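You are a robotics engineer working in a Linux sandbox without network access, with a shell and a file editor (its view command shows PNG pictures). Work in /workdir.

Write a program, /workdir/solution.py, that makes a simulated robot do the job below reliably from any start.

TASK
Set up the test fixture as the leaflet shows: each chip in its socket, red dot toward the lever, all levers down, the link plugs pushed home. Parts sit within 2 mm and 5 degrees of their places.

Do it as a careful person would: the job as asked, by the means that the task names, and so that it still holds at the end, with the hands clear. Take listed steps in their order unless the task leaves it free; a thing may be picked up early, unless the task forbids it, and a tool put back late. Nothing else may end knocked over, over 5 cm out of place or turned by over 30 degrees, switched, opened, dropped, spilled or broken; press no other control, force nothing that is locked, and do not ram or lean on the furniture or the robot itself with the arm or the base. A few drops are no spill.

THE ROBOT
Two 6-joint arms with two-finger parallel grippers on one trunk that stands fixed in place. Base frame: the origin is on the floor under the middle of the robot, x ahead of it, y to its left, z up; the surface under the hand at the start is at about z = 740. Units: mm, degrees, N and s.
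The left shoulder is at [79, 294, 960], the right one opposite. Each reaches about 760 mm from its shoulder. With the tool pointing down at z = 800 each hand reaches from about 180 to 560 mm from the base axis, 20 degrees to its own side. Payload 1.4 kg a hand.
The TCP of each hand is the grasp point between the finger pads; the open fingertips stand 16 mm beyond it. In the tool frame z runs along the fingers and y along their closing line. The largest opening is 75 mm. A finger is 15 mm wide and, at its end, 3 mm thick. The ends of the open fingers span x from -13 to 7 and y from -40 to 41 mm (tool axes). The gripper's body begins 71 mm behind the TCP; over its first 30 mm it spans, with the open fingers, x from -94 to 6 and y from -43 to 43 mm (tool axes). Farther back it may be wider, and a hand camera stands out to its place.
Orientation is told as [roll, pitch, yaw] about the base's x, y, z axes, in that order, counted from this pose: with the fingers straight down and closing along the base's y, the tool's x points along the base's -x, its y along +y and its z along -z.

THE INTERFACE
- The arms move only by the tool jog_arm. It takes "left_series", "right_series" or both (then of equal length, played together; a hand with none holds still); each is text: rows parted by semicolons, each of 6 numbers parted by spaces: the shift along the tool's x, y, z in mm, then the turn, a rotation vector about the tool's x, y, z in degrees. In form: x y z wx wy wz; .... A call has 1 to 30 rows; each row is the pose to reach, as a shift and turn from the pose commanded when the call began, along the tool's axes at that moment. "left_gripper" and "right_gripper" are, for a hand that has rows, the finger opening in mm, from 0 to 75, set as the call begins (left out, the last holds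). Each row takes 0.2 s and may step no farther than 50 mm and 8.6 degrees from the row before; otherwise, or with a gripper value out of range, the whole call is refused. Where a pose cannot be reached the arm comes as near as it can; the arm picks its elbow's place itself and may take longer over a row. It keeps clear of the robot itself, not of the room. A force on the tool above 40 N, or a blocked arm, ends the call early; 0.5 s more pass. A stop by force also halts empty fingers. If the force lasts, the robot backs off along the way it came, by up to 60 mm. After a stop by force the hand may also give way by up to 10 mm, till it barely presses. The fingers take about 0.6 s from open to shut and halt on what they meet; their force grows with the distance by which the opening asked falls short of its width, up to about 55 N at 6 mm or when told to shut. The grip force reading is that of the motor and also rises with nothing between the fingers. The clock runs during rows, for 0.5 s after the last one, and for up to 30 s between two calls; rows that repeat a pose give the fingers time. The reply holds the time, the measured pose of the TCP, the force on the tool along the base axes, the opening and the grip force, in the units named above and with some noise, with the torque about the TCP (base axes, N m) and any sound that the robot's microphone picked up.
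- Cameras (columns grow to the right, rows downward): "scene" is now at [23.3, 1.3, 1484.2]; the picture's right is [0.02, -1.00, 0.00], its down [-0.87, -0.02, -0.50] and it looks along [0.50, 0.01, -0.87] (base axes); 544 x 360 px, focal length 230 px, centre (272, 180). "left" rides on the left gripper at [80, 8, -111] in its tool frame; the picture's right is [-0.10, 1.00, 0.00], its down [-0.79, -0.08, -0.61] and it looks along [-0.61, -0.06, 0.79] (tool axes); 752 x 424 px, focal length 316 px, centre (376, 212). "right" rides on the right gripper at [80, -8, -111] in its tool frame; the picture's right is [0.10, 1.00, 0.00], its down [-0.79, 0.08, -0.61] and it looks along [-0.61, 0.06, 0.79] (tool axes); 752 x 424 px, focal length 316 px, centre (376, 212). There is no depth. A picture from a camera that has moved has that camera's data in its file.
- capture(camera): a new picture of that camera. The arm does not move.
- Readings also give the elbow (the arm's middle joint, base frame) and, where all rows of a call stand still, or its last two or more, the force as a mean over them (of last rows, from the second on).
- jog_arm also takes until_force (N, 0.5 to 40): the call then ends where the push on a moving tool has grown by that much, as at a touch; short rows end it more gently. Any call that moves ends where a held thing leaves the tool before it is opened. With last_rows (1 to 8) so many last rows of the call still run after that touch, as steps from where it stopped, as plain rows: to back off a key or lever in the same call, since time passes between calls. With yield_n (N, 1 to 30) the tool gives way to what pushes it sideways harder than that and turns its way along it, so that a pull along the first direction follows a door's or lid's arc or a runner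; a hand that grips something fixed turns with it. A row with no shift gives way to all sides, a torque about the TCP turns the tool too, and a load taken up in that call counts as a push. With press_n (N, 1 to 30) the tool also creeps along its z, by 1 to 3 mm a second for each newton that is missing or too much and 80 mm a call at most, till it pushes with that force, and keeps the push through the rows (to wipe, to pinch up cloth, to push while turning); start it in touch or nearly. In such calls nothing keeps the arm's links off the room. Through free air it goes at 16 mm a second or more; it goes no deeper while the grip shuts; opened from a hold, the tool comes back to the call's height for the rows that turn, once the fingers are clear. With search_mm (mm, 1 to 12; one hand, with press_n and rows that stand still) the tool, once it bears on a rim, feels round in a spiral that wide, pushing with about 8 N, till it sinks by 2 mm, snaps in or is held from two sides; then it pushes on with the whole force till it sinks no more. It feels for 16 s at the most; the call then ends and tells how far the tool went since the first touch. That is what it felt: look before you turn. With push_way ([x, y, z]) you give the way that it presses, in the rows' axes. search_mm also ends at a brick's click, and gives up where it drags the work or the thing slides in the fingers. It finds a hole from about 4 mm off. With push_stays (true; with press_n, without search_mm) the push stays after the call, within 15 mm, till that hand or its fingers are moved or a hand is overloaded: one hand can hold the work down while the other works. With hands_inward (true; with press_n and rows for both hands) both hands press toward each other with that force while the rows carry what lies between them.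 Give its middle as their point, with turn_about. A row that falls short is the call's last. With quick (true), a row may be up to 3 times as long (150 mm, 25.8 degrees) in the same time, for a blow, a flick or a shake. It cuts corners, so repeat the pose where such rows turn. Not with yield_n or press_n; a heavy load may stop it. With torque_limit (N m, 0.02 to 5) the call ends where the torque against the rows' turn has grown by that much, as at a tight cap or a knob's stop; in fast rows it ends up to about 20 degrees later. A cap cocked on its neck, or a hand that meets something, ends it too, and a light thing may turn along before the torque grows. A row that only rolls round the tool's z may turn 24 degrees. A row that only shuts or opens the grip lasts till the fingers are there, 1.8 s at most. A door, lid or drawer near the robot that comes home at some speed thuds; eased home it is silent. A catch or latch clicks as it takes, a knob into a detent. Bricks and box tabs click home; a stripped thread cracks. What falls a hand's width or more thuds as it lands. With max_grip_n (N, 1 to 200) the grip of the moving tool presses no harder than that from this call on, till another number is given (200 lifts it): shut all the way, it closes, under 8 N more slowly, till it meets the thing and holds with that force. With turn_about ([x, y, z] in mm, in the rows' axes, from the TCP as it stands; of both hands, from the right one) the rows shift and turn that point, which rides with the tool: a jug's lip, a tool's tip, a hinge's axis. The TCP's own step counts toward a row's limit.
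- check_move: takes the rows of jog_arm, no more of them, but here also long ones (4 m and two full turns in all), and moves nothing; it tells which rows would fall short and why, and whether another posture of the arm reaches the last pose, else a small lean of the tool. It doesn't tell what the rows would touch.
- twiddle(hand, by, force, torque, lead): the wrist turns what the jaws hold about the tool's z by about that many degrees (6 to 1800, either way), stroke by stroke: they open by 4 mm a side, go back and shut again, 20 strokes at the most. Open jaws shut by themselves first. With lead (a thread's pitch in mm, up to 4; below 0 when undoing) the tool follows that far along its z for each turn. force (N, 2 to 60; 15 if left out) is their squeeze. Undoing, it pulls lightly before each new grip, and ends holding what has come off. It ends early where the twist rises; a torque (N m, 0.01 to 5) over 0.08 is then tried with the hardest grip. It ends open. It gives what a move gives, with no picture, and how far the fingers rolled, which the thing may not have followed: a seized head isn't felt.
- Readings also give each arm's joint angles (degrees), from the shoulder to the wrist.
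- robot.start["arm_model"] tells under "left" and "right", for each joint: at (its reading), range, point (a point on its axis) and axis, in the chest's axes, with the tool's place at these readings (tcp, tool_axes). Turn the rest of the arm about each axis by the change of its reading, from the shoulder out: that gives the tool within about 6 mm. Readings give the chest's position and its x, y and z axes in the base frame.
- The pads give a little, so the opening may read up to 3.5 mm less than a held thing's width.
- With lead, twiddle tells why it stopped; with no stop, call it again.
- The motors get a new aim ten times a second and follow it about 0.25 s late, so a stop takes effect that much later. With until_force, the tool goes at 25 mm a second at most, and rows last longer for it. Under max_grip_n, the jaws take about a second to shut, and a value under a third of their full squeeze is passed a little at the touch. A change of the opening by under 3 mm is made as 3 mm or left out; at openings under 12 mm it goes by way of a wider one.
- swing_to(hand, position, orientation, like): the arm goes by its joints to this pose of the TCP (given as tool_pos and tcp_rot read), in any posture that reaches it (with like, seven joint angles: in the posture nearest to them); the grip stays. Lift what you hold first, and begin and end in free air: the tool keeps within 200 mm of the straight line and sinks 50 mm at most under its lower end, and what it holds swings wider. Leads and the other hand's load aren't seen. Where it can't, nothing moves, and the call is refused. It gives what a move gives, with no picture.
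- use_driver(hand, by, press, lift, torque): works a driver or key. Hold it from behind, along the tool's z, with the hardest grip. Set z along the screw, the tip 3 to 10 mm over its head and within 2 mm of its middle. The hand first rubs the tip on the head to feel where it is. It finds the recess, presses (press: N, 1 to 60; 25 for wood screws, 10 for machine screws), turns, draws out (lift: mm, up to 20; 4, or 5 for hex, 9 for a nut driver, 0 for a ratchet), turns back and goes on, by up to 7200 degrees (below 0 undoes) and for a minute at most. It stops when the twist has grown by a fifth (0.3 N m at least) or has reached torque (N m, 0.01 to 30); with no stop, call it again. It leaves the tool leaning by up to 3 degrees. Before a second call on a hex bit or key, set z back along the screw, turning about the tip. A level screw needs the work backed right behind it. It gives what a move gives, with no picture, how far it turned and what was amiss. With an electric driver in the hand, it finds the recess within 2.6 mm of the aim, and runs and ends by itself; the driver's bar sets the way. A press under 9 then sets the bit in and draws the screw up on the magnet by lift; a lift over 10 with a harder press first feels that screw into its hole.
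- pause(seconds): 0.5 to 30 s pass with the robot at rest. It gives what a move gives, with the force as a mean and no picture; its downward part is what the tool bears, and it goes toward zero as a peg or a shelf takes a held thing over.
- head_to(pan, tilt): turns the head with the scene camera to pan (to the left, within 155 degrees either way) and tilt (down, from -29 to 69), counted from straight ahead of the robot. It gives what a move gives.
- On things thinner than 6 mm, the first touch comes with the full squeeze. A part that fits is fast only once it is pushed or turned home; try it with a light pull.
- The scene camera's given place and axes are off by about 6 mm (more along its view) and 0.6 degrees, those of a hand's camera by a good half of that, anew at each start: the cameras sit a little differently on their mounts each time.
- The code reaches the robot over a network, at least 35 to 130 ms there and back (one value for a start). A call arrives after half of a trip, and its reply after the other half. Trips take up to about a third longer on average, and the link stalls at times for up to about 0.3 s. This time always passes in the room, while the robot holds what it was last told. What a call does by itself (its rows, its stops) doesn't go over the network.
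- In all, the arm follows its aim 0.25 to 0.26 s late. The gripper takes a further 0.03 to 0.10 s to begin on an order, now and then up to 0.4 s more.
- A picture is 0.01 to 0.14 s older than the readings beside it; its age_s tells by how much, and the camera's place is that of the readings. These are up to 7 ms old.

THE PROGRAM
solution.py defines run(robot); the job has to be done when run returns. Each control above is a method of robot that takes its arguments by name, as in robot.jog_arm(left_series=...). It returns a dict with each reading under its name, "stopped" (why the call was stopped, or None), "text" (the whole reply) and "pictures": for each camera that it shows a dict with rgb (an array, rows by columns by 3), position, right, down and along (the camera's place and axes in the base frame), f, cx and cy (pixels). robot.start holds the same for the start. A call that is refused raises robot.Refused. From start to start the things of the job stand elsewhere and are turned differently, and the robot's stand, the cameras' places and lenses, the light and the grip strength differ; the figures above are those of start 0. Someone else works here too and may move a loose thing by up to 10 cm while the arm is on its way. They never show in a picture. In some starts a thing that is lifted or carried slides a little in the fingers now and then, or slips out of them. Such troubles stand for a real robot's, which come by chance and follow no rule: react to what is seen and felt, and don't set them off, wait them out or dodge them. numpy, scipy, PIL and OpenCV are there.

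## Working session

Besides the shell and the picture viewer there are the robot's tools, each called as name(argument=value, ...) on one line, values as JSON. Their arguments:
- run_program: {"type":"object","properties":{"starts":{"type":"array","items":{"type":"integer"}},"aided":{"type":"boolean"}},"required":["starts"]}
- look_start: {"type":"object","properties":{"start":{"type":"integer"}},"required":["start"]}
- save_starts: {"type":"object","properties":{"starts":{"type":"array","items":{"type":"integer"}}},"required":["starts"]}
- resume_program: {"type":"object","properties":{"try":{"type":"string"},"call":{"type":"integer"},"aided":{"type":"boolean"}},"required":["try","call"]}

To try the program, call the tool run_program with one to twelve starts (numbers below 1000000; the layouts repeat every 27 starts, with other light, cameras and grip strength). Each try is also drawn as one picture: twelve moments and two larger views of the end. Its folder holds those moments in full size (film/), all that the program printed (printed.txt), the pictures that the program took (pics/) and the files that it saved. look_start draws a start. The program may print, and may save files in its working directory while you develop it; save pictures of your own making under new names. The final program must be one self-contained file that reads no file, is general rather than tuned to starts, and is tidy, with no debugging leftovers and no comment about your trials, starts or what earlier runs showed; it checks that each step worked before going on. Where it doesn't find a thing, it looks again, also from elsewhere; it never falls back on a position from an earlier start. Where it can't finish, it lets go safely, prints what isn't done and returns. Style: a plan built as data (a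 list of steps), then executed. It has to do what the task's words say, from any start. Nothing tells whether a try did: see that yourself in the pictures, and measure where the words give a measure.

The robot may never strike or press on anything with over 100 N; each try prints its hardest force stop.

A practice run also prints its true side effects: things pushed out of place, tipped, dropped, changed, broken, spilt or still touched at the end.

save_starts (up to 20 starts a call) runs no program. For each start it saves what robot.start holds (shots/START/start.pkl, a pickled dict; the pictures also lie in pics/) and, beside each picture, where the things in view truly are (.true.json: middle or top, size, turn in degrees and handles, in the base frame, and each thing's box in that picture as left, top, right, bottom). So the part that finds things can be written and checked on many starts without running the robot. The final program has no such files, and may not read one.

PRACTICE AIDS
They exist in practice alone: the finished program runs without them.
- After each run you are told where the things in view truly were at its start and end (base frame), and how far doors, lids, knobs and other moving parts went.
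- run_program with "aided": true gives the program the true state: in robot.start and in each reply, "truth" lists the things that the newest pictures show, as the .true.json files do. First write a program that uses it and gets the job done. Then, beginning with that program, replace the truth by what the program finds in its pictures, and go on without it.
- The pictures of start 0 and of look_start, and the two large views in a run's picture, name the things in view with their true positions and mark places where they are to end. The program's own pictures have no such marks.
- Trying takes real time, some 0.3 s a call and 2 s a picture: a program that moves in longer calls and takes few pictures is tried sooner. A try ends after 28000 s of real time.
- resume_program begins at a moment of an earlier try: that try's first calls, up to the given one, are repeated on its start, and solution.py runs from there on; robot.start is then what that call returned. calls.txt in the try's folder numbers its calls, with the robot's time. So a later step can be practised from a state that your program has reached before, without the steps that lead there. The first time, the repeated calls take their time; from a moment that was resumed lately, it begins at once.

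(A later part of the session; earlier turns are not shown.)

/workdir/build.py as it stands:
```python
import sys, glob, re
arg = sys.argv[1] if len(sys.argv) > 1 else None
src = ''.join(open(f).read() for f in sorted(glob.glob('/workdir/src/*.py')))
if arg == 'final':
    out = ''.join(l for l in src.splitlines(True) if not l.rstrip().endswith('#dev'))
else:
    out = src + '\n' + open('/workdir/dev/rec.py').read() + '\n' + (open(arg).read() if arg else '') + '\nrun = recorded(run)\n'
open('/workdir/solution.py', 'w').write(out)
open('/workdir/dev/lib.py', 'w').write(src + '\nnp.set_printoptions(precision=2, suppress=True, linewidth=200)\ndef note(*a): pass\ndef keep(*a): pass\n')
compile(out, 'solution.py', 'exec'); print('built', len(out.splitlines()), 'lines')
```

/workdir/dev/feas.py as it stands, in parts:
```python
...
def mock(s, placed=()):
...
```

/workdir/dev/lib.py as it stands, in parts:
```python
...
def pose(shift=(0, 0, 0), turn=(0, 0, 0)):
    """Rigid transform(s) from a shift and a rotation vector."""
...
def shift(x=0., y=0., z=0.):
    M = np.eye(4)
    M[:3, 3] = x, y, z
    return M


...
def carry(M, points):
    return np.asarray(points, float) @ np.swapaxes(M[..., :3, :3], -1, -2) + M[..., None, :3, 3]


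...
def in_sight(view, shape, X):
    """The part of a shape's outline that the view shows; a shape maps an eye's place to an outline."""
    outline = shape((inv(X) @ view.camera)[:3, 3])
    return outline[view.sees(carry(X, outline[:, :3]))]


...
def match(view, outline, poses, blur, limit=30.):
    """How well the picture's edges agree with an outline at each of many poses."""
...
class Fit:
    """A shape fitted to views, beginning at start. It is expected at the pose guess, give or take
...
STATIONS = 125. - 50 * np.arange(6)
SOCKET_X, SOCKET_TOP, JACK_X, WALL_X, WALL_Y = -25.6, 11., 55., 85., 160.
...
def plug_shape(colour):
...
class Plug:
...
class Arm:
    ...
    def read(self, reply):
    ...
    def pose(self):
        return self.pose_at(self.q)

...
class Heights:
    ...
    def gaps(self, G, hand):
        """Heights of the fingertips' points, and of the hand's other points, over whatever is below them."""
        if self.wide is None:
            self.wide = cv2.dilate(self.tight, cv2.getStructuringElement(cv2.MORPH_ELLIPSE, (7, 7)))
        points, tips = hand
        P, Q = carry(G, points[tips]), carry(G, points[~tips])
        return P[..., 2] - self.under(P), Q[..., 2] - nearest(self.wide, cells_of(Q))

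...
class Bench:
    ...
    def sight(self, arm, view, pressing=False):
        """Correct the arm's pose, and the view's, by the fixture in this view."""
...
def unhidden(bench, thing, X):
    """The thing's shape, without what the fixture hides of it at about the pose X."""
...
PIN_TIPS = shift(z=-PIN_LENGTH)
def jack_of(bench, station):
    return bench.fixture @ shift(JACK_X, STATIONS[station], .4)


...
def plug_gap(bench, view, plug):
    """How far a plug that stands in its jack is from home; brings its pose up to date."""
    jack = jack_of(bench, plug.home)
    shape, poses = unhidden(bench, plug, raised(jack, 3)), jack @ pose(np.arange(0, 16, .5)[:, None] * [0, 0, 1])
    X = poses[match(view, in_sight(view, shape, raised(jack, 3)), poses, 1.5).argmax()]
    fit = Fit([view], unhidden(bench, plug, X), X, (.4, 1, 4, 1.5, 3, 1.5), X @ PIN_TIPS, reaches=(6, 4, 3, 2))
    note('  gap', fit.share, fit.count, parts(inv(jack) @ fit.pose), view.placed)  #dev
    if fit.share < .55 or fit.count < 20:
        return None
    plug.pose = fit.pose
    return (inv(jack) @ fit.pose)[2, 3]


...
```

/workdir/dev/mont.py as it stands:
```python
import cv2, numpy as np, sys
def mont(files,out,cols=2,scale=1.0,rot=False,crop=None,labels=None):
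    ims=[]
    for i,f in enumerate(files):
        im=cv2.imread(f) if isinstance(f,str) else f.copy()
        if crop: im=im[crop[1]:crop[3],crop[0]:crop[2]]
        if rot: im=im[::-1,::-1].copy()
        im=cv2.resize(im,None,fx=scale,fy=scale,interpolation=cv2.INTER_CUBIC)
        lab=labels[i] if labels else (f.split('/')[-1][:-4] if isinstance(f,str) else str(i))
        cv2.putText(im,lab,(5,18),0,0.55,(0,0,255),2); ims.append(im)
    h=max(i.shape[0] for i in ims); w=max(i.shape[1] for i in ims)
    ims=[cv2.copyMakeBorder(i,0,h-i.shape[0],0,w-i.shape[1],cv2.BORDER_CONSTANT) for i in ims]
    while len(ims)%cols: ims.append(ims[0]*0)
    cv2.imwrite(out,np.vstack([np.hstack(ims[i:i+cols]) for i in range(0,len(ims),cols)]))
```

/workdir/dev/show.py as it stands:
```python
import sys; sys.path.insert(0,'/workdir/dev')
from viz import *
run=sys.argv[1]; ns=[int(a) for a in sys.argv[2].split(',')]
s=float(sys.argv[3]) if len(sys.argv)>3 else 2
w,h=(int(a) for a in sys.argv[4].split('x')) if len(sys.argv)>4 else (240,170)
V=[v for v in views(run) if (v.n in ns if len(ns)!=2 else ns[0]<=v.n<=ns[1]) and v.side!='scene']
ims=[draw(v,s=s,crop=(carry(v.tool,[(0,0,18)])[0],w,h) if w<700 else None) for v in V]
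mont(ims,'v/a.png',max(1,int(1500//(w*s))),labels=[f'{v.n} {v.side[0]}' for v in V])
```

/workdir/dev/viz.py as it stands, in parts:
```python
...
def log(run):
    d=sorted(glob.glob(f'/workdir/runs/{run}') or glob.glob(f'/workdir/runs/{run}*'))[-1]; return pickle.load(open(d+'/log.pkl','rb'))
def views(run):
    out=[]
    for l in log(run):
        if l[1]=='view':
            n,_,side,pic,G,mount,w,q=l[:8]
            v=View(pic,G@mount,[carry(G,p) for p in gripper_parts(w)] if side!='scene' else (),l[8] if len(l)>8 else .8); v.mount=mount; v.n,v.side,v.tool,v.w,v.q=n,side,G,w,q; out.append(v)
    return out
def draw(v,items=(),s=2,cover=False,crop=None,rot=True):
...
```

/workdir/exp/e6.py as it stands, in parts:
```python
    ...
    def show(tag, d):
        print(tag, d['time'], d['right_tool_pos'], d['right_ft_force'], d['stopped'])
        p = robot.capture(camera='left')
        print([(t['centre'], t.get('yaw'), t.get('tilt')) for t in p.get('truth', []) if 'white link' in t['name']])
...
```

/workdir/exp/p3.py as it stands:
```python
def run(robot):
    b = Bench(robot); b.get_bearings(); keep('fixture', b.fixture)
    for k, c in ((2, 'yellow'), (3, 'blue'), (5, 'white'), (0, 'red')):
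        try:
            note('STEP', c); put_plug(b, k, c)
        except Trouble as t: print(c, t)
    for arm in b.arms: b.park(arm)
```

run_program(starts=[27,35,38,40])

```text
start 27: the program ran to its end; ended at 3589 s after 1309 calls; force stops 0; side effects: none; picture: runs/022_start27/film.png
truly, at the start (base frame, mm): white chip middle [497.0, 238.0, 755.0], turned -101.0 degrees; purple chip middle [428.0, 301.0, 755.0], turned 79.0 degrees; grey chip middle [488.0, 191.0, 755.0], turned -101.0 degrees; purple chip middle [409.0, 206.0, 755.0], turned -101.0 degrees; white chip middle [419.0, 253.0, 755.0], turned 79.0 degrees; grey chip middle [506.0, 285.0, 755.0], turned -101.0 degrees; red link plug middle [368.0, -70.0, 746.0], turned -13.0 degrees; yellow link plug middle [343.0, -196.0, 746.0], turned -134.0 degrees; blue link plug middle [556.0, -257.0, 746.0], turned -84.0 degrees; white link plug middle [573.0, -446.0, 746.0], turned 28.0 degrees; socket four lever middle [454.0, -81.0, 801.0], turned to 0.0 degrees (shut 90.0, open 0.0); socket three lever middle [454.0, -31.0, 801.0], turned to 0.0 degrees (shut 90.0, open 0.0); socket five lever middle [454.0, -131.0, 801.0], turned to 0.0 degrees (shut 90.0, open 0.0); socket two lever middle [454.0, 19.0, 801.0], turned to 0.0 degrees (shut 90.0, open 0.0); socket one lever middle [454.0, 69.0, 801.0], turned to 0.0 degrees (shut 90.0, open 0.0); chip rest middle [458.0, 246.0, 748.0], turned -101.0 degrees
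truly, at the end (base frame, mm): white chip middle [497.0, 238.0, 755.0], turned -101.0 degrees; purple chip middle [428.0, 301.0, 755.0], turned 79.0 degrees; grey chip middle [488.0, 191.0, 755.0], turned -101.0 degrees; purple chip middle [409.0, 206.0, 755.0], turned -101.0 degrees; white chip middle [419.0, 253.0, 755.0], turned 79.0 degrees; grey chip middle [506.0, 285.0, 755.0], turned -101.0 degrees; red link plug middle [565.0, 55.0, 779.0], turned 90.0 degrees; yellow link plug middle [565.0, -45.0, 779.0], turned 90.0 degrees; blue link plug middle [565.0, -95.0, 780.0], turned 90.0 degrees; white link plug middle [565.0, -195.0, 779.0], turned 90.0 degrees; plug holder middle [490.0, -350.0, 751.0], turned -90.0 degrees; socket six lever middle [454.0, -181.0, 801.0], turned to 0.0 degrees (shut 90.0, open 0.0); chip rest middle [458.0, 246.0, 748.0], turned -101.0 degrees; socket five lever middle [454.0, -131.0, 801.0], turned to 0.0 degrees (shut 90.0, open 0.0); socket four lever middle [454.0, -81.0, 801.0], turned to 0.0 degrees (shut 90.0, open 0.0)
truly, parts that move: socket four lever turns from 90 (shut) to 0 (open) degrees: 0 at the start, 0 to 0 on the way, 0 at the end; socket three lever turns from 90 (shut) to 0 (open) degrees: 0 at the start, 0 to 0 on the way, 0 at the end; socket five lever turns from 90 (shut) to 0 (open) degrees: 0 at the start, 0 to 0 on the way, 0 at the end; socket two lever turns from 90 (shut) to 0 (open) degrees: 0 at the start, 0 to 0 on the way, 0 at the end; socket one lever turns from 90 (shut) to 0 (open) degrees: 0 at the start, 0 to 0 on the way, 0 at the end; socket six lever turns from 90 (shut) to 0 (open) degrees: 0 at the start, 0 to 0 on the way, 0 at the end
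white no white plug is in sight

start 35: the program ran to its end; ended at 3686 s after 1339 calls; force stops 0; side effects: none; picture: runs/022_start35/film.png
truly, at the start (base frame, mm): white chip middle [534.0, 327.0, 755.0], turned -79.0 degrees; purple chip middle [447.0, 358.0, 755.0], turned 101.0 degrees; grey chip middle [544.0, 280.0, 755.0], turned -79.0 degrees; purple chip middle [465.0, 264.0, 755.0], turned -79.0 degrees; white chip middle [456.0, 311.0, 755.0], turned 101.0 degrees; grey chip middle [525.0, 374.0, 755.0], turned -79.0 degrees; red link plug middle [562.0, -333.0, 746.0], turned -176.0 degrees; yellow link plug middle [313.0, 31.0, 746.0], turned 58.0 degrees; blue link plug middle [317.0, -82.0, 746.0], turned -118.0 degrees; white link plug middle [432.0, -176.0, 746.0], turned -97.0 degrees; socket five lever middle [454.0, -31.0, 801.0], turned to 0.0 degrees (shut 90.0, open 0.0); socket six lever middle [454.0, -81.0, 801.0], turned to 0.0 degrees (shut 90.0, open 0.0); socket four lever middle [454.0, 19.0, 801.0], turned to 0.0 degrees (shut 90.0, open 0.0); socket three lever middle [454.0, 69.0, 801.0], turned to 0.0 degrees (shut 90.0, open 0.0); socket two lever middle [454.0, 119.0, 801.0], turned to 0.0 degrees (shut 90.0, open 0.0); socket one lever middle [454.0, 169.0, 801.0], turned to 0.0 degrees (shut 90.0, open 0.0)
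truly, at the end (base frame, mm): white chip middle [534.0, 327.0, 755.0], turned -79.0 degrees; purple chip middle [447.0, 358.0, 755.0], turned 101.0 degrees; grey chip middle [544.0, 280.0, 755.0], turned -79.0 degrees; purple chip middle [465.0, 264.0, 755.0], turned -79.0 degrees; white chip middle [456.0, 311.0, 755.0], turned 101.0 degrees; grey chip middle [525.0, 374.0, 755.0], turned -79.0 degrees; red link plug middle [565.0, 155.0, 779.0], turned 90.0 degrees; yellow link plug middle [565.0, 55.0, 779.0], turned 90.0 degrees; blue link plug middle [565.0, 5.0, 779.0], turned 90.0 degrees; white link plug middle [565.0, -95.0, 779.0], turned 90.0 degrees; chip rest middle [495.0, 319.0, 748.0], turned -79.0 degrees; plug holder middle [490.0, -250.0, 751.0], turned -90.0 degrees
truly, parts that move: socket five lever turns from 90 (shut) to 0 (open) degrees: 0 at the start, 0 to 0 on the way, 0 at the end; socket six lever turns from 90 (shut) to 0 (open) degrees: 0 at the start, 0 to 0 on the way, 0 at the end; socket four lever turns from 90 (shut) to 0 (open) degrees: 0 at the start, 0 to 0 on the way, 0 at the end; socket three lever turns from 90 (shut) to 0 (open) degrees: 0 at the start, 0 to 0 on the way, 0 at the end; socket two lever turns from 90 (shut) to 0 (open) degrees: 0 at the start, 0 to 0 on the way, 0 at the end; socket one lever turns from 90 (shut) to 0 (open) degrees: 0 at the start, 0 to 0 on the way, 0 at the end
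white no white plug is in sight

start 38: the program ran to its end; ended at 3686 s after 1329 calls; force stops 0; side effects: none; picture: runs/022_start38/film.png
truly, at the start (base frame, mm): white chip middle [615.0, 164.0, 755.0], turned -92.0 degrees; purple chip middle [537.0, 214.0, 755.0], turned 88.0 degrees; grey chip middle [614.0, 116.0, 755.0], turned -92.0 degrees; purple chip middle [534.0, 119.0, 755.0], turned -92.0 degrees; white chip middle [535.0, 167.0, 755.0], turned 88.0 degrees; grey chip middle [617.0, 212.0, 755.0], turned -92.0 degrees; red link plug middle [338.0, -289.0, 746.0], turned 99.0 degrees; yellow link plug middle [428.0, -516.0, 746.0], turned 35.0 degrees; blue link plug middle [367.0, -351.0, 746.0], turned 83.0 degrees; white link plug middle [508.0, -536.0, 746.0], turned -8.0 degrees; plug holder middle [490.0, -400.0, 751.0], turned -90.0 degrees; socket six lever middle [454.0, -231.0, 801.0], turned to 0.0 degrees (shut 90.0, open 0.0); socket five lever middle [454.0, -181.0, 801.0], turned to 0.0 degrees (shut 90.0, open 0.0)
truly, at the end (base frame, mm): white chip middle [615.0, 164.0, 755.0], turned -92.0 degrees; purple chip middle [537.0, 214.0, 755.0], turned 88.0 degrees; grey chip middle [614.0, 116.0, 755.0], turned -92.0 degrees; purple chip middle [534.0, 119.0, 755.0], turned -92.0 degrees; white chip middle [535.0, 167.0, 755.0], turned 88.0 degrees; grey chip middle [617.0, 212.0, 755.0], turned -92.0 degrees; red link plug middle [565.0, 5.0, 779.0], turned 90.0 degrees; yellow link plug middle [565.0, -95.0, 779.0], turned 90.0 degrees; blue link plug middle [565.0, -145.0, 779.0], turned 90.0 degrees; white link plug middle [565.0, -245.0, 779.0], turned 90.0 degrees; socket six lever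 middle [454.0, -231.0, 801.0], turned to 0.0 degrees (shut 90.0, open 0.0); plug holder middle [490.0, -400.0, 751.0], turned -90.0 degrees; socket five lever middle [454.0, -181.0, 801.0], turned to 0.0 degrees (shut 90.0, open 0.0); socket four lever middle [454.0, -131.0, 801.0], turned to 0.0 degrees (shut 90.0, open 0.0)
truly, parts that move: socket six lever turns from 90 (shut) to 0 (open) degrees: 0 at the start, 0 to 0 on the way, 0 at the end; socket five lever turns from 90 (shut) to 0 (open) degrees: 0 at the start, 0 to 0 on the way, 0 at the end; socket four lever turns from 90 (shut) to 0 (open) degrees: 0 at the start, 0 to 0 on the way, 0 at the end; socket three lever turns from 90 (shut) to 0 (open) degrees: 0 at the start, 0 to 0 on the way, 0 at the end; socket two lever turns from 90 (shut) to 0 (open) degrees: 0 at the start, 0 to 0 on the way, 0 at the end; socket one lever turns from 90 (shut) to 0 (open) degrees: 0 at the start, 0 to 0 on the way, 0 at the end
white no white plug is in sight

start 40: the program ran to its end; ended at 7734 s after 2520 calls; force stops 0; side effects: none; picture: runs/022_start40/film.png
truly, at the start (base frame, mm): white chip middle [567.0, 176.0, 755.0], turned -124.0 degrees; purple chip middle [528.0, 261.0, 755.0], turned 56.0 degrees; grey chip middle [540.0, 136.0, 755.0], turned -124.0 degrees; purple chip middle [474.0, 181.0, 755.0], turned -124.0 degrees; white chip middle [501.0, 221.0, 755.0], turned 56.0 degrees; grey chip middle [594.0, 216.0, 755.0], turned -124.0 degrees; red link plug middle [321.0, -177.0, 746.0], turned 3.0 degrees; yellow link plug middle [327.0, -497.0, 746.0], turned -118.0 degrees; blue link plug middle [583.0, -481.0, 746.0], turned -118.0 degrees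; white link plug middle [435.0, -460.0, 746.0], turned -133.0 degrees; socket five lever middle [454.0, -181.0, 801.0], turned to 0.0 degrees (shut 90.0, open 0.0); socket four lever middle [454.0, -131.0, 801.0], turned to 0.0 degrees (shut 90.0, open 0.0); socket six lever middle [454.0, -231.0, 801.0], turned to 0.0 degrees (shut 90.0, open 0.0); socket three lever middle [454.0, -81.0, 801.0], turned to 0.0 degrees (shut 90.0, open 0.0); socket two lever middle [454.0, -31.0, 801.0], turned to 0.0 degrees (shut 90.0, open 0.0); socket one lever middle [454.0, 19.0, 801.0], turned to 0.0 degrees (shut 90.0, open 0.0)
truly, at the end (base frame, mm): white chip middle [567.0, 176.0, 755.0], turned -124.0 degrees; purple chip middle [528.0, 261.0, 755.0], turned 56.0 degrees; grey chip middle [540.0, 136.0, 755.0], turned -124.0 degrees; purple chip middle [474.0, 181.0, 755.0], turned -124.0 degrees; white chip middle [501.0, 221.0, 755.0], turned 56.0 degrees; grey chip middle [594.0, 216.0, 755.0], turned -124.0 degrees; red link plug middle [565.0, 5.0, 780.0], turned 90.0 degrees; yellow link plug middle [565.0, -95.0, 779.0], turned 90.0 degrees; blue link plug middle [565.0, -145.0, 780.0], turned 90.0 degrees; white link plug middle [565.0, -245.0, 779.0], turned 90.0 degrees; socket six lever middle [454.0, -231.0, 801.0], turned to 0.0 degrees (shut 90.0, open 0.0); plug holder middle [490.0, -400.0, 751.0], turned -90.0 degrees; socket five lever middle [454.0, -181.0, 801.0], turned to 0.0 degrees (shut 90.0, open 0.0); socket four lever middle [454.0, -131.0, 801.0], turned to 0.0 degrees (shut 90.0, open 0.0); chip rest middle [534.0, 198.0, 748.0], turned -124.0 degrees
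truly, parts that move: socket five lever turns from 90 (shut) to 0 (open) degrees: 0 at the start, 0 to 0 on the way, 0 at the end; socket four lever turns from 90 (shut) to 0 (open) degrees: 0 at the start, 0 to 0 on the way, 0 at the end; socket six lever turns from 90 (shut) to 0 (open) degrees: 0 at the start, 0 to 0 on the way, 0 at the end; socket three lever turns from 90 (shut) to 0 (open) degrees: 0 at the start, 0 to 0 on the way, 0 at the end; socket two lever turns from 90 (shut) to 0 (open) degrees: 0 at the start, 0 to 0 on the way, 0 at the end; socket one lever turns from 90 (shut) to 0 (open) degrees: 0 at the start, 0 to 0 on the way, 0 at the end
blue no blue plug is in sight
white no white plug is in sight
```

```bash
cd /workdir; for r in runs/022*; do echo $r; grep -h "STEP\|hover\|rubbed\|relaxed\|push\|gap\|TROUBLE" $r/out.txt | sed 's/  */ /g; s/\[ /[/g' | cut -c1-110 | grep -v "in sight" | head -64; done | cut -c1-110 | head -150
```

```text
runs/022_start27
[25] STEP yellow
[70] hover [-0.54 0.36 0.9 -0.22 0.25 0.19]
[71] rubbed [-1.59 -0.25 -10.75 0.03 0.79 0.27] [7.1 2.8 -0.4]
[73] relaxed [-0.53 0.09 -10.17 0.28 0.23 0.15] [1.1 0.1 0.8]
[77] gap 0.85 46 [0.21 -0.3 5.26 0.31 0.59 -0.01] True
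[79] gap 0.86 48 [0.16 -0.32 5.24 0.33 0.49 -0.05] True
[84] push 12 [-3.29 1.05 -5.75 0.26 0.67 0.02] [0.9 0.4 12.9] snap 29.3
[89] gap 0.98 51 [0.06 -0.26 -0.46 0.36 0.05 -0.07] True
[89] STEP blue
[129] hover [1.93 -0.99 2.77 -0.22 0.43 0.07]
[130] rubbed [0.02 0.1 -9.03 0.43 0.46 0.28] [6.4 2.6 0.3]
[132] relaxed [0.97 0.15 -10.49 0.53 0.15 0.19] [-1.6 0. 0.7]
[136] gap 0.83 43 [0.19 -0.36 4.99 0.47 0.58 0.04] True
[138] gap 0.45 27 [0.25 -0.41 8.7 0.2 0.79 0.1 ] True
[143] push 12 [-3.7 1.28 -6.43 0.18 0.88 0.18] [1.6 0. 11. ] snap 29.3
[148] gap 0.81 42 [0.18 -0.31 -0.54 0.32 0.56 -0.05] True
[148] STEP white
[186] hover [1.53 1. 2.75 -0.34 0.42 0.15]
[187] rubbed [-0.72 0.18 -8.48 0.33 0.85 0.53] [7.6 3. -0.8]
[189] relaxed [0.48 2.11 -8.18 0.58 0.11 0.48] [0.3 0.4 1.3]
[193] gap 0.96 50 [0.04 -0.35 6.1 0.32 -0.08 0.01] True
[195] gap 0.82 45 [0.11 -0.34 6.12 0.38 0.29 -0.04] True
[197] push 12 [-1.29 0.53 0.91 -0.27 0.4 0.15] [0.9 -0.1 14.3] None 29.3
[198] push 16 [-1.77 0.42 -4.18 -0.24 0.67 0.15] [1.4 -0.1 17.1] snap 29.3
[203] gap 0.17 11 [0.14 0.29 12.58 -0.24 0.46 -0.03] True
[205] gap 0.17 11 [0.08 0.28 13.98 -0.26 0.24 -0.03] True
[205] TROUBLE the white plug does not stand in its jack
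[1241] STEP red
[1284] hover [0.2 -0.7 1.3 -0.22 0.36 -0.03]
[1285] rubbed [-0.24 0.03 -11.36 0.6 0.6 0.32] [5.2 3.7 2.4]
[1287] relaxed [1.68 -1.25 -10.5 0.64 0.28 0.08] [2.1 2. -0.7]
[1293] gap 0.87 46 [0.26 -0.32 4.38 0.28 0.76 0.12] True
[1295] gap 0.85 44 [0.2 -0.31 4.45 0.42 0.59 -0.01] True
[1300] push 12 [-3.56 0.25 -5.37 0.37 0.9 -0.22] [-2.8 1.7 12.2] snap 29.3
[1305] gap 0.77 40 [0.17 -0.29 -0.68 0.3 0.48 0.12] True
runs/022_start35
[24] STEP yellow
[72] hover [-0.12 0.58 1.68 0.23 0.42 -0.15]
[73] rubbed [-1.78 -2.16 -9.53 -0.33 0.51 -0.32] [3. -1.5 3.1]
[75] relaxed [-0.07 -2.61 -9.91 -0.65 0.12 -0.2 ] [1.3 -1.6 -0.8]
[79] gap 0.83 43 [0.08 0.33 5.6 -0.38 0.22 0.02] True
[81] gap 0.79 44 [0.03 0.27 5.62 -0.45 0.09 0.06] True
[85] push 12 [-2.48 -0.41 -0.25 0.06 0.6 -0.18] [-3.8 1.6 12.7] None 29.1
[86] push 16 [-3. 0.81 -5.08 -0. 0.74 -0. ] [2.2 -1.7 17.4] snap 29.1
[91] gap 0.92 48 [0.06 0.02 -0.65 -0.04 0.11 0.06] True
[91] STEP blue
[131] hover [0.99 0.72 2.43 0.37 0.29 -0.21]
[132] rubbed [-1.76 0.38 -10.33 -0.1 0.62 -0.08] [1.5 1. 4.1]
[134] relaxed [0.5 0.84 -10.42 -0.44 0.33 0.14] [-0.1 -0.8 1.6]
[138] gap 0.77 40 [0.14 0.25 5.28 -0.34 0.45 0.03] True
[140] gap 0.79 44 [0.18 0.25 5.55 -0.42 0.59 -0.01] True
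[143] push 12 [-2.96 0.36 0.03 0.28 0.43 -0.19] [0. -0.6 15.2] None 29.1
[144] push 16 [-5.59 0.22 -6.04 0.7 1.11 -0.45] [-3.9 0.9 18.6] snap 29.1
[149] gap 0.32 20 [0.15 0.07 8.06 -0.14 0.49 0.07] True
[151] gap 0.81 42 [0.24 0.09 -0.76 -0. 0.73 0.04] True
[151] STEP white
[192] hover [0.95 0.26 2.84 -0.11 0.06 0.04]
[193] rubbed [-0.46 -0.52 -7.58 0.57 0.06 -0.07] [5.3 2.3 1.9]
[195] relaxed [1.02 -0.31 -9.93 0.61 -0.16 -0.06] [0.3 0.3 0.9]
[199] gap 1.0 52 [0.1 -0.44 5.69 0.61 0.13 -0.03] True
[201] gap 0.82 46 [0.15 -0.48 5.69 0.56 0.4 0.03] True
[203] push 12 [-2.46 0.1 0.58 0.04 0.61 0.12] [-0.9 0.5 15.2] None 29.1
[204] push 16 [-3.17 0.48 -4.22 0.04 0.68 0.09] [1.4 2.8 17.1] snap 29.1
[209] gap 0.22 14 [0.13 -0.34 10.97 0.22 0.41 0. ] True
[211] gap 0.19 12 [0.11 -0.33 13.07 0.19 0.34 0.01] True
[211] TROUBLE the white plug does not stand in its jack
[1274] STEP red
[1318] hover [-0.69 0.47 0.62 0.03 0.68 0.05]
[1319] rubbed [-1.79 -1.16 -7.18 -0.27 0.52 -0.24] [8.4 -1. -0.3]
[1321] relaxed [-0.09 0.01 -10.3 -0.36 0.21 -0.17] [0.4 -0.4 -0.3]
[1325] gap 0.83 43 [0.05 0.14 5.7 -0.11 0.11 0.04] True
[1327] gap 0.82 46 [0.08 0.16 5.54 -0.13 0.23 -0.07] True
[1329] push 12 [-1.42 -0.58 1.54 0.14 0.39 -0.38] [0.6 -0.9 14.4] None 29.1
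[1330] push 16 [-2.17 -0.44 -3.21 0.16 0.58 -0.29] [-2.4 1.9 17.5] snap 29.1
[1335] gap 0.81 42 [0.13 -0.09 -0.63 0.21 0.41 -0.05] True
runs/022_start38
[25] STEP yellow
[77] hover [0.27 -1.59 1.89 -0.17 0.59 -0.1 ]
[78] rubbed [-1.41 -0.16 -10.13 0.27 0.56 0.31] [6.3 1.2 0.9]
[80] relaxed [0.13 -0.48 -10.25 0.43 0.17 0.2 ] [0.7 0.4 -0.2]
[84] gap 0.85 44 [0.01 -0.23 5.31 0.24 -0.08 -0.01] True
[86] gap 0.82 45 [0.05 -0.24 5.31 0.26 0.09 -0.05] True
[91] push 12 [-3.29 0.84 -2.28 0.16 0.86 0.25] [1.1 0.5 13. ] None 29.1
[92] push 16 [-3.73 -0.31 -5.9 0.07 1. 0.17] [-1.9 -0.9 16.6] snap 29.1
[97] gap 0.98 51 [-0.1 -0.09 -0.37 0.21 -0.51 -0.05] True
[97] STEP blue
[133] hover [0.3 -1.32 1.65 -0.17 0.43 0.12]
[134] rubbed [-1.93 0.48 -10.58 0.48 0.89 0.43] [7.6 2.9 -1.7]
[136] relaxed [-0.43 1.7 -10.95 0.88 0.37 0.37] [0.1 0.7 -0.2]
[140] gap 0.85 44 [0.29 -0.28 4.25 0.42 0.91 -0.11] True
[142] gap 0.79 41 [0.1 -0.33 4.65 0.49 0.3 -0.04] True
[147] push 12 [-2.35 -0.53 -5.2 0.31 0.86 -0.1 ] [-0.2 0.1 12.2] snap 29.1
[152] gap 0.85 44 [0.26 -0.28 -0.97 0.27 0.82 -0. ] True
[152] STEP white
[193] hover [1.21 -0.61 2.46 0.12 0.38 -0.07]
[194] rubbed [-1.61 0.42 -9.16 0.52 0.81 0.09] [10.9 2.1 -2.6]
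[196] relaxed [-0.41 0.74 -10.03 0.79 0.29 -0. ] [1.5 0.6 0.4]
[200] gap 1.0 52 [-0.05 -0.5 4.52 0.77 -0.37 -0.09] True
[202] gap 0.87 45 [0.21 -0.48 4.3 0.56 0.53 -0.04] True
[205] push 12 [-1.81 0.29 -3.36 0.07 0.64 0.07] [-1.9 0.2 12.1] snap 29.1
[210] gap 0.19 12 [0.14 -0.6 12.91 0.43 0.43 0.03] True
[212] gap 0.21 13 [0.06 -0.54 13.95 0.35 0.19 0.04] True
[212] TROUBLE the white plug does not stand in its jack
[1267] STEP red
[1305] hover [-0.32 -0.84 2.07 -0.47 0.4 0.14]
[1306] rubbed [-0.5 -0.59 -9.71 0.38 0.29 0.08] [3.9 3.2 3.5]
[1308] relaxed [0.95 -0.74 -10.21 0.53 -0.12 -0.01] [-1. -0.3 2.2]
[1312] gap 0.88 49 [0.03 -0.26 5.12 0.28 0.09 0.03] True
[1314] gap 0.82 46 [-0.01 -0.28 5.41 0.29 -0.04 0.03] True
[1319] push 12 [-3.85 0.73 -2.18 0.05 0.74 0.51] [-0.9 -0.4 13.5] None 29.1
[1320] push 16 [-5.73 -0.24 -7.84 -0.3 1.27 0.54] [-0.6 -0.2 17. ] snap 29.1
[1325] gap 0.79 41 [0.17 -0.22 -0.88 0.25 0.53 -0.02] True
runs/022_start40
[25] STEP yellow
[68] hover [0.7 -0.82 1.47 -0.24 0.29 0.01]
[69] rubbed [-0.74 -1.19 -7.97 0.49 0.39 -0.13] [6.8 3.1 -0.1]
[71] relaxed [0.21 -0.29 -9.7 0.49 0.07 -0.24] [-2. -0.9 0.2]
[75] gap 0.83 43 [0.12 -0.33 5.64 0.35 0.32 -0.03] True
[77] gap 0.75 41 [0.22 -0.3 5.45 0.35 0.7 -0.02] True
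[80] push 12 [-0.87 0.59 -1.13 0.13 0.3 0.21] [2.9 1.4 14.2] None 29.1
[81] push 16 [-2.28 0.44 -6.66 0.1 0.55 0.05] [0.3 0.2 16.1] snap 29.1
[86] gap 0.94 49 [-0.03 -0.01 -0.48 0.05 -0.23 -0.03] True
[86] STEP blue
[125] hover [-0.33 -0.4 1.02 -0.01 0.27 0.01]
[126] rubbed [-1.35 -0.58 -10.35 0.38 0.69 0.08] [9.9 2.9 -1.9]
[128] relaxed [-0.19 0.19 -10.33 0.51 0.36 -0.04] [-1.6 0.3 1.1]
[132] gap 0.81 42 [0.27 -0.27 4.6 0.4 0.85 -0.19] True
[134] gap 0.75 41 [0.17 -0.37 5.11 0.38 0.49 -0.07] True
[136] push 12 [-2.1 0.71 -5.32 -0.15 0.53 0.18] [0.8 0.3 11. ] snap 29.1
[141] gap 0.5 28 [0.25 0.31 7.97 -0.47 0.78 0.13] True
[143] gap 0.36 23 [0.15 0.32 14.36 -0.46 0.48 0.14] True
[143] TROUBLE the blue plug does not stand in its jack
[1280] STEP white
[1320] hover [-1.98 0.76 1.06 -0.3 0.76 0.2 ]
[1321] rubbed [-2.33 -0.31 -9.65 0.18 0.98 0.12] [9.6 0.5 -1.3]
[1323] relaxed [-0.69 0.59 -9.97 0.31 0.31 0.09] [-1.8 0.2 1.9]
[1327] gap 0.98 51 [0.01 -0.33 5.3 0.3 -0.21 -0. ] True
[1329] gap 0.6 37 [-0.02 -0.34 6.3 0.12 0.03 0.02] True
[1332] push 12 [-1.84 0.37 -4.87 -0.07 0.59 -0.03] [1.8 0.1 14.1] snap 29.1
[1337] gap 0.43 24 [0.16 -0.15 8.27 0.03 0.54 0.09] True
[1339] gap 0.33 21 [0.21 -0.16 14.34 0.04 0.67 0.01] True
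[1339] TROUBLE the white plug does not stand in its jack
[2476] STEP red
[2499] hover [0.99 -0.44 3.29 -0.36 0.01 0.14]
[2500] rubbed [-1.1 -0.61 -11.6 0.6 0.66 -0.05] [4.7 3.3 0.9]
[2502] relaxed [0.34 -0.81 -10.48 0.93 0.2 -0.42] [1.2 1.6 0.2]
[2506] gap 0.91 51 [0.19 -0.4 5.23 0.48 0.56 -0.14] True
[2508] gap 0.88 50 [0.08 -0.37 5.34 0.57 0.21 0.01] True
[2511] push 12 [-2.5 1.31 -5.39 0.21 0.63 0.15] [0.5 0.3 11.2] snap 29.1
```

```bash
cd /workdir && cat > /tmp/g.py <<'E'
import sys; sys.path.insert(0,'/workdir/dev')
from viz import *
import re
ims=[];labs=[]
ST={'red':0,'yellow':2,'blue':3,'white':5}
for run,n,c in (('022_start27',203,'white'),('022_start27',193,'white'),('022_start40',141,'blue'),('022_start40',1337,'white'),('022_start35',149,'blue'),('022_start38',1325,'red')):
    L=log(run); F=[l[2] for l in L if l[1]=='fixture'][0]
    v=[v for v in views(run) if v.n==n][0]
    J=F@shift(JACK_X,STATIONS[ST[c]],0)
    ims.append(draw(v,[(plug_shape(c),J)],s=3,crop=(carry(J,[(0,0,15)])[0],160,130))); labs.append(f'{run[4:]} {n}')
mont(ims,'v/a.png',3,labels=labs)
E
python3 /tmp/g.py; ls -la runs/022_start40/log.pkl; free -g | head -2; nproc
```

```text
-rw-r--r-- 1 agent agent 951481245 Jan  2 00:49 runs/022_start40/log.pkl
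               total        used        free      shared  buff/cache   available
Mem:               3           0           3           0           0           3
2bash:  5658 Killed                     python3 /tmp/g.py
```

View /workdir/v/a.png

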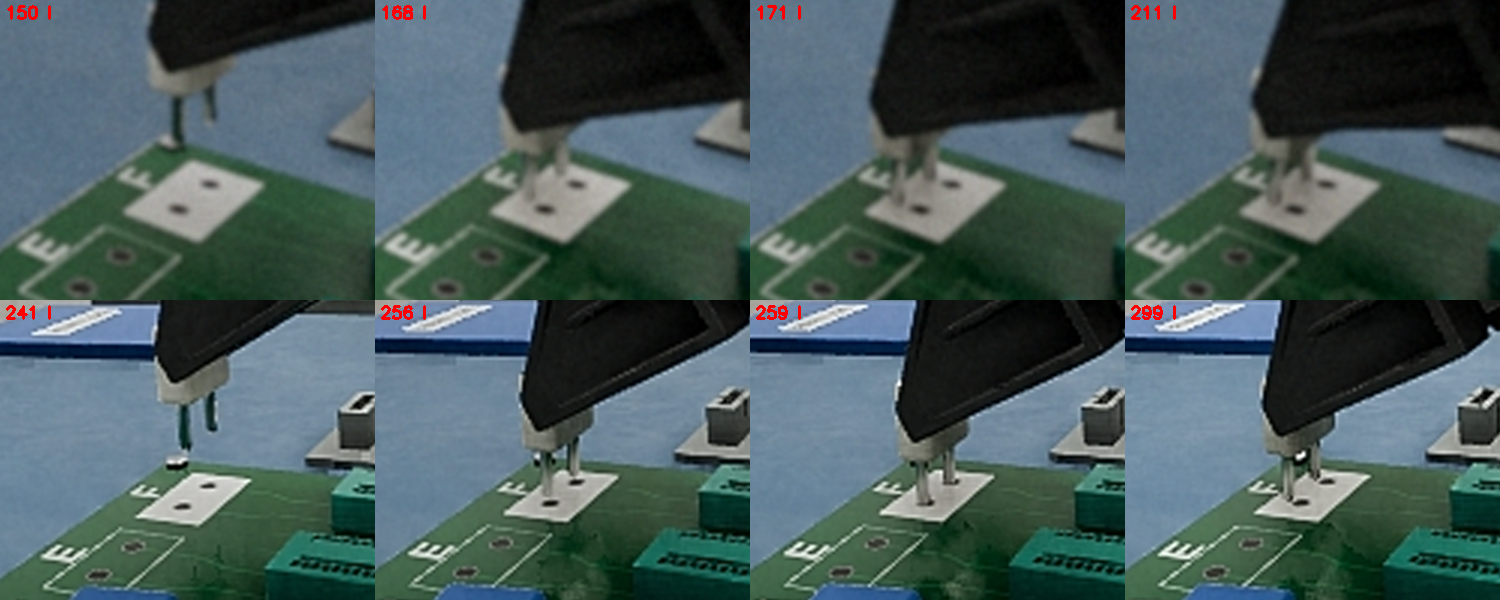

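```bash
cd /workdir && df -h /workdir | tail -1 && du -sh runs && python3 - <<'E'
s=open('/workdir/dev/viz.py').read()
s=s.replace("""def views(run):
    out=[]
    for l in log(run):
        if l[1]=='view':""","""def views(run,want=None):
    out=[]
    for l in (log(run) if isinstance(run,str) else run):
        if l[1]=='view' and (want is None or l[0] in want):""")
open('/workdir/dev/viz.py','w').write(s)
s=open('/workdir/dev/show.py').read()
s=s.replace("V=[v for v in views(run) if (v.n in ns if len(ns)!=2 else ns[0]<=v.n<=ns[1]) and v.side!='scene']","V=[v for v in views(run,ns if len(ns)!=2 else range(ns[0],ns[1]+1)) if v.side!='scene']")
open('/workdir/dev/show.py','w').write(s)
E
cat > /tmp/ex.py <<'E'
import sys,re,pickle; sys.path.insert(0,'/workdir/dev')
from viz import *
out=[]
for run in ('022_start27','022_start35','022_start38','022_start40'):
    want={}; c=None
    for line in open(f'/workdir/runs/{run}/out.txt'):
        if 'STEP' in line: c=line.split()[-1]
        if '  gap' in line: want[int(line[1:line.index(']')])]=c
    L=log(run); F=[l[2] for l in L if l[1]=='fixture'][0]
    out+=[(run,F,want[l[0]],l) for l in L if l[1]=='view' and l[0] in want]; del L
pickle.dump(out,open('/workdir/dev/gaps.pkl','wb')); print(len(out))
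E
python3 /tmp/ex.py
cat > /tmp/g.py <<'E'
import sys; sys.path.insert(0,'/workdir/dev')
from viz import *
ims=[];labs=[]
ST={'red':0,'yellow':2,'blue':3,'white':5}
D=pickle.load(open('/workdir/dev/gaps.pkl','rb'))
for run,n in (('022_start27',203),('022_start27',193),('022_start40',141),('022_start40',1337),('022_start35',149),('022_start38',1325)):
    _,F,c,l=[d for d in D if d[0]==run and d[3][0]==n][0]
    v=views([l])[0]
    J=F@shift(JACK_X,STATIONS[ST[c]],0)
    ims.append(draw(v,[],s=3,crop=(carry(J,[(0,0,15)])[0],160,130))); labs.append(f'{run[4:]} {n}')
mont(ims,'v/a.png',3,labels=labs)
E
python3 /tmp/g.py
```

```text
/dev/vda        252G  9.2G   72G  12% /
7.5G	runs
54
```

View /workdir/v/a.png

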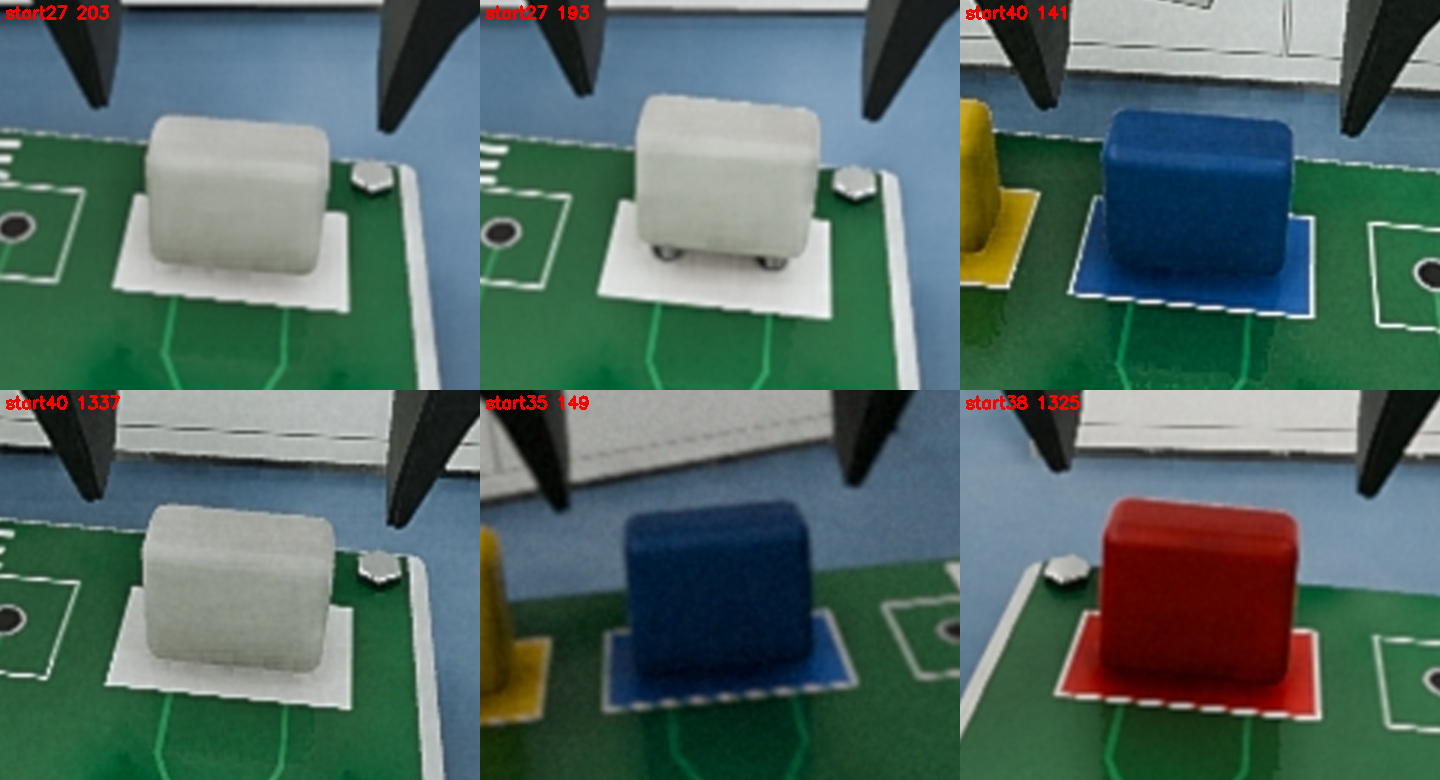

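```bash
cd /workdir && python3 - <<'E'
def sub(f,a,b):
    s=open(f).read(); assert s.count(a)==1,(f,a,s.count(a)); open(f,'w').write(s.replace(a,b))
f='/workdir/src/80_plugs.py'
sub(f,"""    shape, poses = unhidden(bench, plug, raised(jack, 3)), jack @ pose(np.arange(0, 16, .5)[:, None] * [0, 0, 1])
    X = poses[match(view, in_sight(view, shape, raised(jack, 3)), poses, 1.5).argmax()]
    fit = Fit([view], unhidden(bench, plug, X), X, (.4, 1, 4, 1.5, 3, 1.5), X @ PIN_TIPS, reaches=(6, 4, 3, 2))
""","""    fit = max((Fit([view], unhidden(bench, plug, X), X, (.3, .8, 2, 1, 1.5, 1), X @ PIN_TIPS, reaches=(2.5, 2, 2))
               for X in (raised(jack, gap) for gap in np.arange(0, 13, 1.5))), key=lambda fit: fit.share * fit.count)
""")
sub(f,"shift(JACK_X, STATIONS[station], .4)","shift(JACK_X, STATIONS[station])")
E
python3 build.py exp/p3.py; cat > /tmp/g2.py <<'E'
import sys,time; sys.path.insert(0,'/workdir/dev')
from viz import *
import lib
ST={'red':0,'yellow':2,'blue':3,'white':5}
D=pickle.load(open('/workdir/dev/gaps.pkl','rb'))
lib.note=lambda *a: print(*[round(x,2) if isinstance(x,float) else x for x in a]) if 'gap' in a[0] else None
from feas import mock
for run,F,c,l in D:
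    b=mock(0); b.fixture=F; b.things=[]; b.levers_down=set()
    v=views([l])[0]; arm=b.arms[l[2]=='right']; arm.mount=v.mount; arm.q=v.q
    p=Plug(c,raised(jack_of(b,ST[c]),3)); p.home=ST[c]; b.things.append(p)
    v.placed=b.sight(arm,v,True)
    print(run[9:],l[0],c,end=''); plug_gap(b,v,p)
E
python3 /tmp/g2.py | sed 's/  */ /g; s/\[ /[/g'
```

```text
built 1696 lines
27 77 yellow gap 0.87 47 [0.02 -0.32 6.16 0.2 -0.01 0.01] True
27 79 yellow gap 0.89 50 [0.07 -0.34 5.75 0.29 0.18 -0.01] True
27 89 yellow gap 0.98 51 [0.07 -0.27 -0.11 0.26 0.14 -0.03] True
27 136 blue gap 0.85 44 [0.03 -0.35 5.66 0.34 0.07 0.03] True
27 138 blue gap 0.78 42 [0.06 -0.38 5.57 0.32 0.13 -0.02] True
27 148 blue gap 0.81 42 [0.09 -0.32 0.02 0.25 0.26 -0.01] True
27 193 white gap 0.96 52 [-0. -0.37 6.71 0.23 -0.11 0.02] True
27 195 white gap 0.83 45 [0.11 -0.34 6.48 0.32 0.27 -0.02] True
27 203 white gap 0.96 50 [0.05 0.18 0.04 -0.25 0.06 0.05] True
27 205 white gap 1.0 52 [0.01 0.18 0.17 -0.21 -0.09 0. ] True
27 1293 red gap 0.88 46 [0.04 -0.27 5.08 0.2 0.08 0.05] True
27 1295 red gap 0.86 48 [0.01 -0.11 4.62 0.19 0. -0.01] False
27 1305 red gap 0.79 41 [0.09 -0.27 -0.19 0.23 0.24 0.04] True
35 79 yellow gap 0.83 43 [0.06 0.34 5.99 -0.31 0.16 0.02] True
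35 81 yellow gap 0.83 43 [0.07 0.29 5.91 -0.33 0.2 0.03] True
35 91 yellow gap 0.92 48 [0.05 0.03 -0.25 -0.01 0.11 0.01] True
35 138 blue gap 0.79 41 [0.1 0.27 5.67 -0.26 0.29 0.01] True
35 140 blue gap 0.79 44 [0.1 0.27 5.96 -0.33 0.29 -0.01] True
35 149 blue gap 0.79 41 [0.07 0.11 -0.2 -0.03 0.2 0. ] True
35 151 blue gap 0.81 42 [0.08 0.1 -0.19 -0.05 0.22 0.02] True
35 199 white gap 1.0 52 [0.08 -0.46 6.05 0.46 0.15 -0.03] True
35 201 white gap 0.84 46 [0.03 -0.5 5.68 0.44 0.06 -0.02] False
35 209 white gap 0.42 22 [-0.06 -0.05 -0.59 0.01 -0.19 0.05] False
35 211 white gap 0.9 47 [0.01 -0.26 -0.06 0.25 -0.05 -0.01] True
35 1325 red gap 0.83 43 [0.06 0.14 6.09 -0.09 0.14 0.01] True
35 1327 red gap 0.84 46 [0.05 0.34 6.12 -0.25 0.14 -0.05] False
35 1335 red gap 0.81 42 [0.07 -0.09 -0.13 0.13 0.2 -0.01] True
38 84 yellow gap 0.85 44 [0. -0.23 5.65 0.2 -0.02 0. ] True
38 86 yellow gap 0.83 43 [0.1 -0.23 5.62 0.24 0.26 -0. ] True
38 97 yellow gap 1.0 52 [-0.02 -0.09 -0.18 0.15 -0.12 -0.02] True
38 140 blue gap 0.87 45 [0.16 -0.29 4.88 0.29 0.44 -0.05] True
38 142 blue gap 0.79 41 [0.09 -0.35 5.04 0.36 0.24 -0.02] True
38 152 blue gap 0.85 44 [0.1 -0.27 -0.26 0.21 0.27 0.01] True
38 200 white gap 0.92 48 [0.03 -0.52 4.65 0.54 0.01 -0.04] True
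38 202 white gap 0.96 51 [-0.02 -0.48 5.68 0.43 -0.1 -0.06] False
38 210 white gap 0.96 50 [0.05 -0.63 0.22 0.55 0.08 -0.03] False
38 212 white gap 0.96 50 [-0.09 0.83 0.06 -0.42 -0.35 -0.12] False
38 1312 red gap 0.4 21 [0.06 0.19 5.81 -0.12 0.16 0. ] False
38 1314 red gap 0.8 48 [0.09 -0.93 5.57 0.6 0.24 0.06] False
38 1325 red gap 0.79 41 [0.12 -0.01 0.3 0.07 0.34 -0.03] False
40 75 yellow gap 0.83 43 [0.09 -0.35 6.1 0.28 0.21 -0. ] True
40 77 yellow gap 0.74 40 [0.09 -0.35 6.01 0.27 0.26 0.01] True
40 86 yellow gap 0.96 50 [0.02 -0. -0.2 0.02 -0. -0.01] True
40 132 blue gap 0.8 45 [0. -0.27 6.31 0.14 -0.02 0.02] True
40 134 blue gap 0.77 40 [0.14 -0.37 5.5 0.33 0.39 -0.04] True
40 141 blue gap 0.77 40 [0.18 0.22 0.54 -0.25 0.53 0.03] True
40 143 blue gap 0.77 40 [0.11 0.25 0.53 -0.27 0.33 0.04] True
40 1327 white gap 0.5 26 [-0.12 0.02 4.98 0.01 -0.43 -0.02] False
40 1329 white gap 0.81 42 [0. -0.32 -0.89 0.25 0.01 0.01] True
40 1337 white gap 1.0 52 [0.04 -0.15 0.04 0.12 0. 0.01] True
40 1339 white gap 1.0 52 [0. -0.15 0.05 0.12 -0.11 -0.03] True
40 2506 red gap 0.38 20 [0.02 0.24 0.53 -0.09 0.06 -0.03] False
40 2508 red gap 0.86 49 [0.02 -0.44 5.52 0.43 0.03 -0. ] False
40 2516 red gap 0.77 40 [0.1 0.7 1.7 -0.43 0.3 -0.07] False
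```

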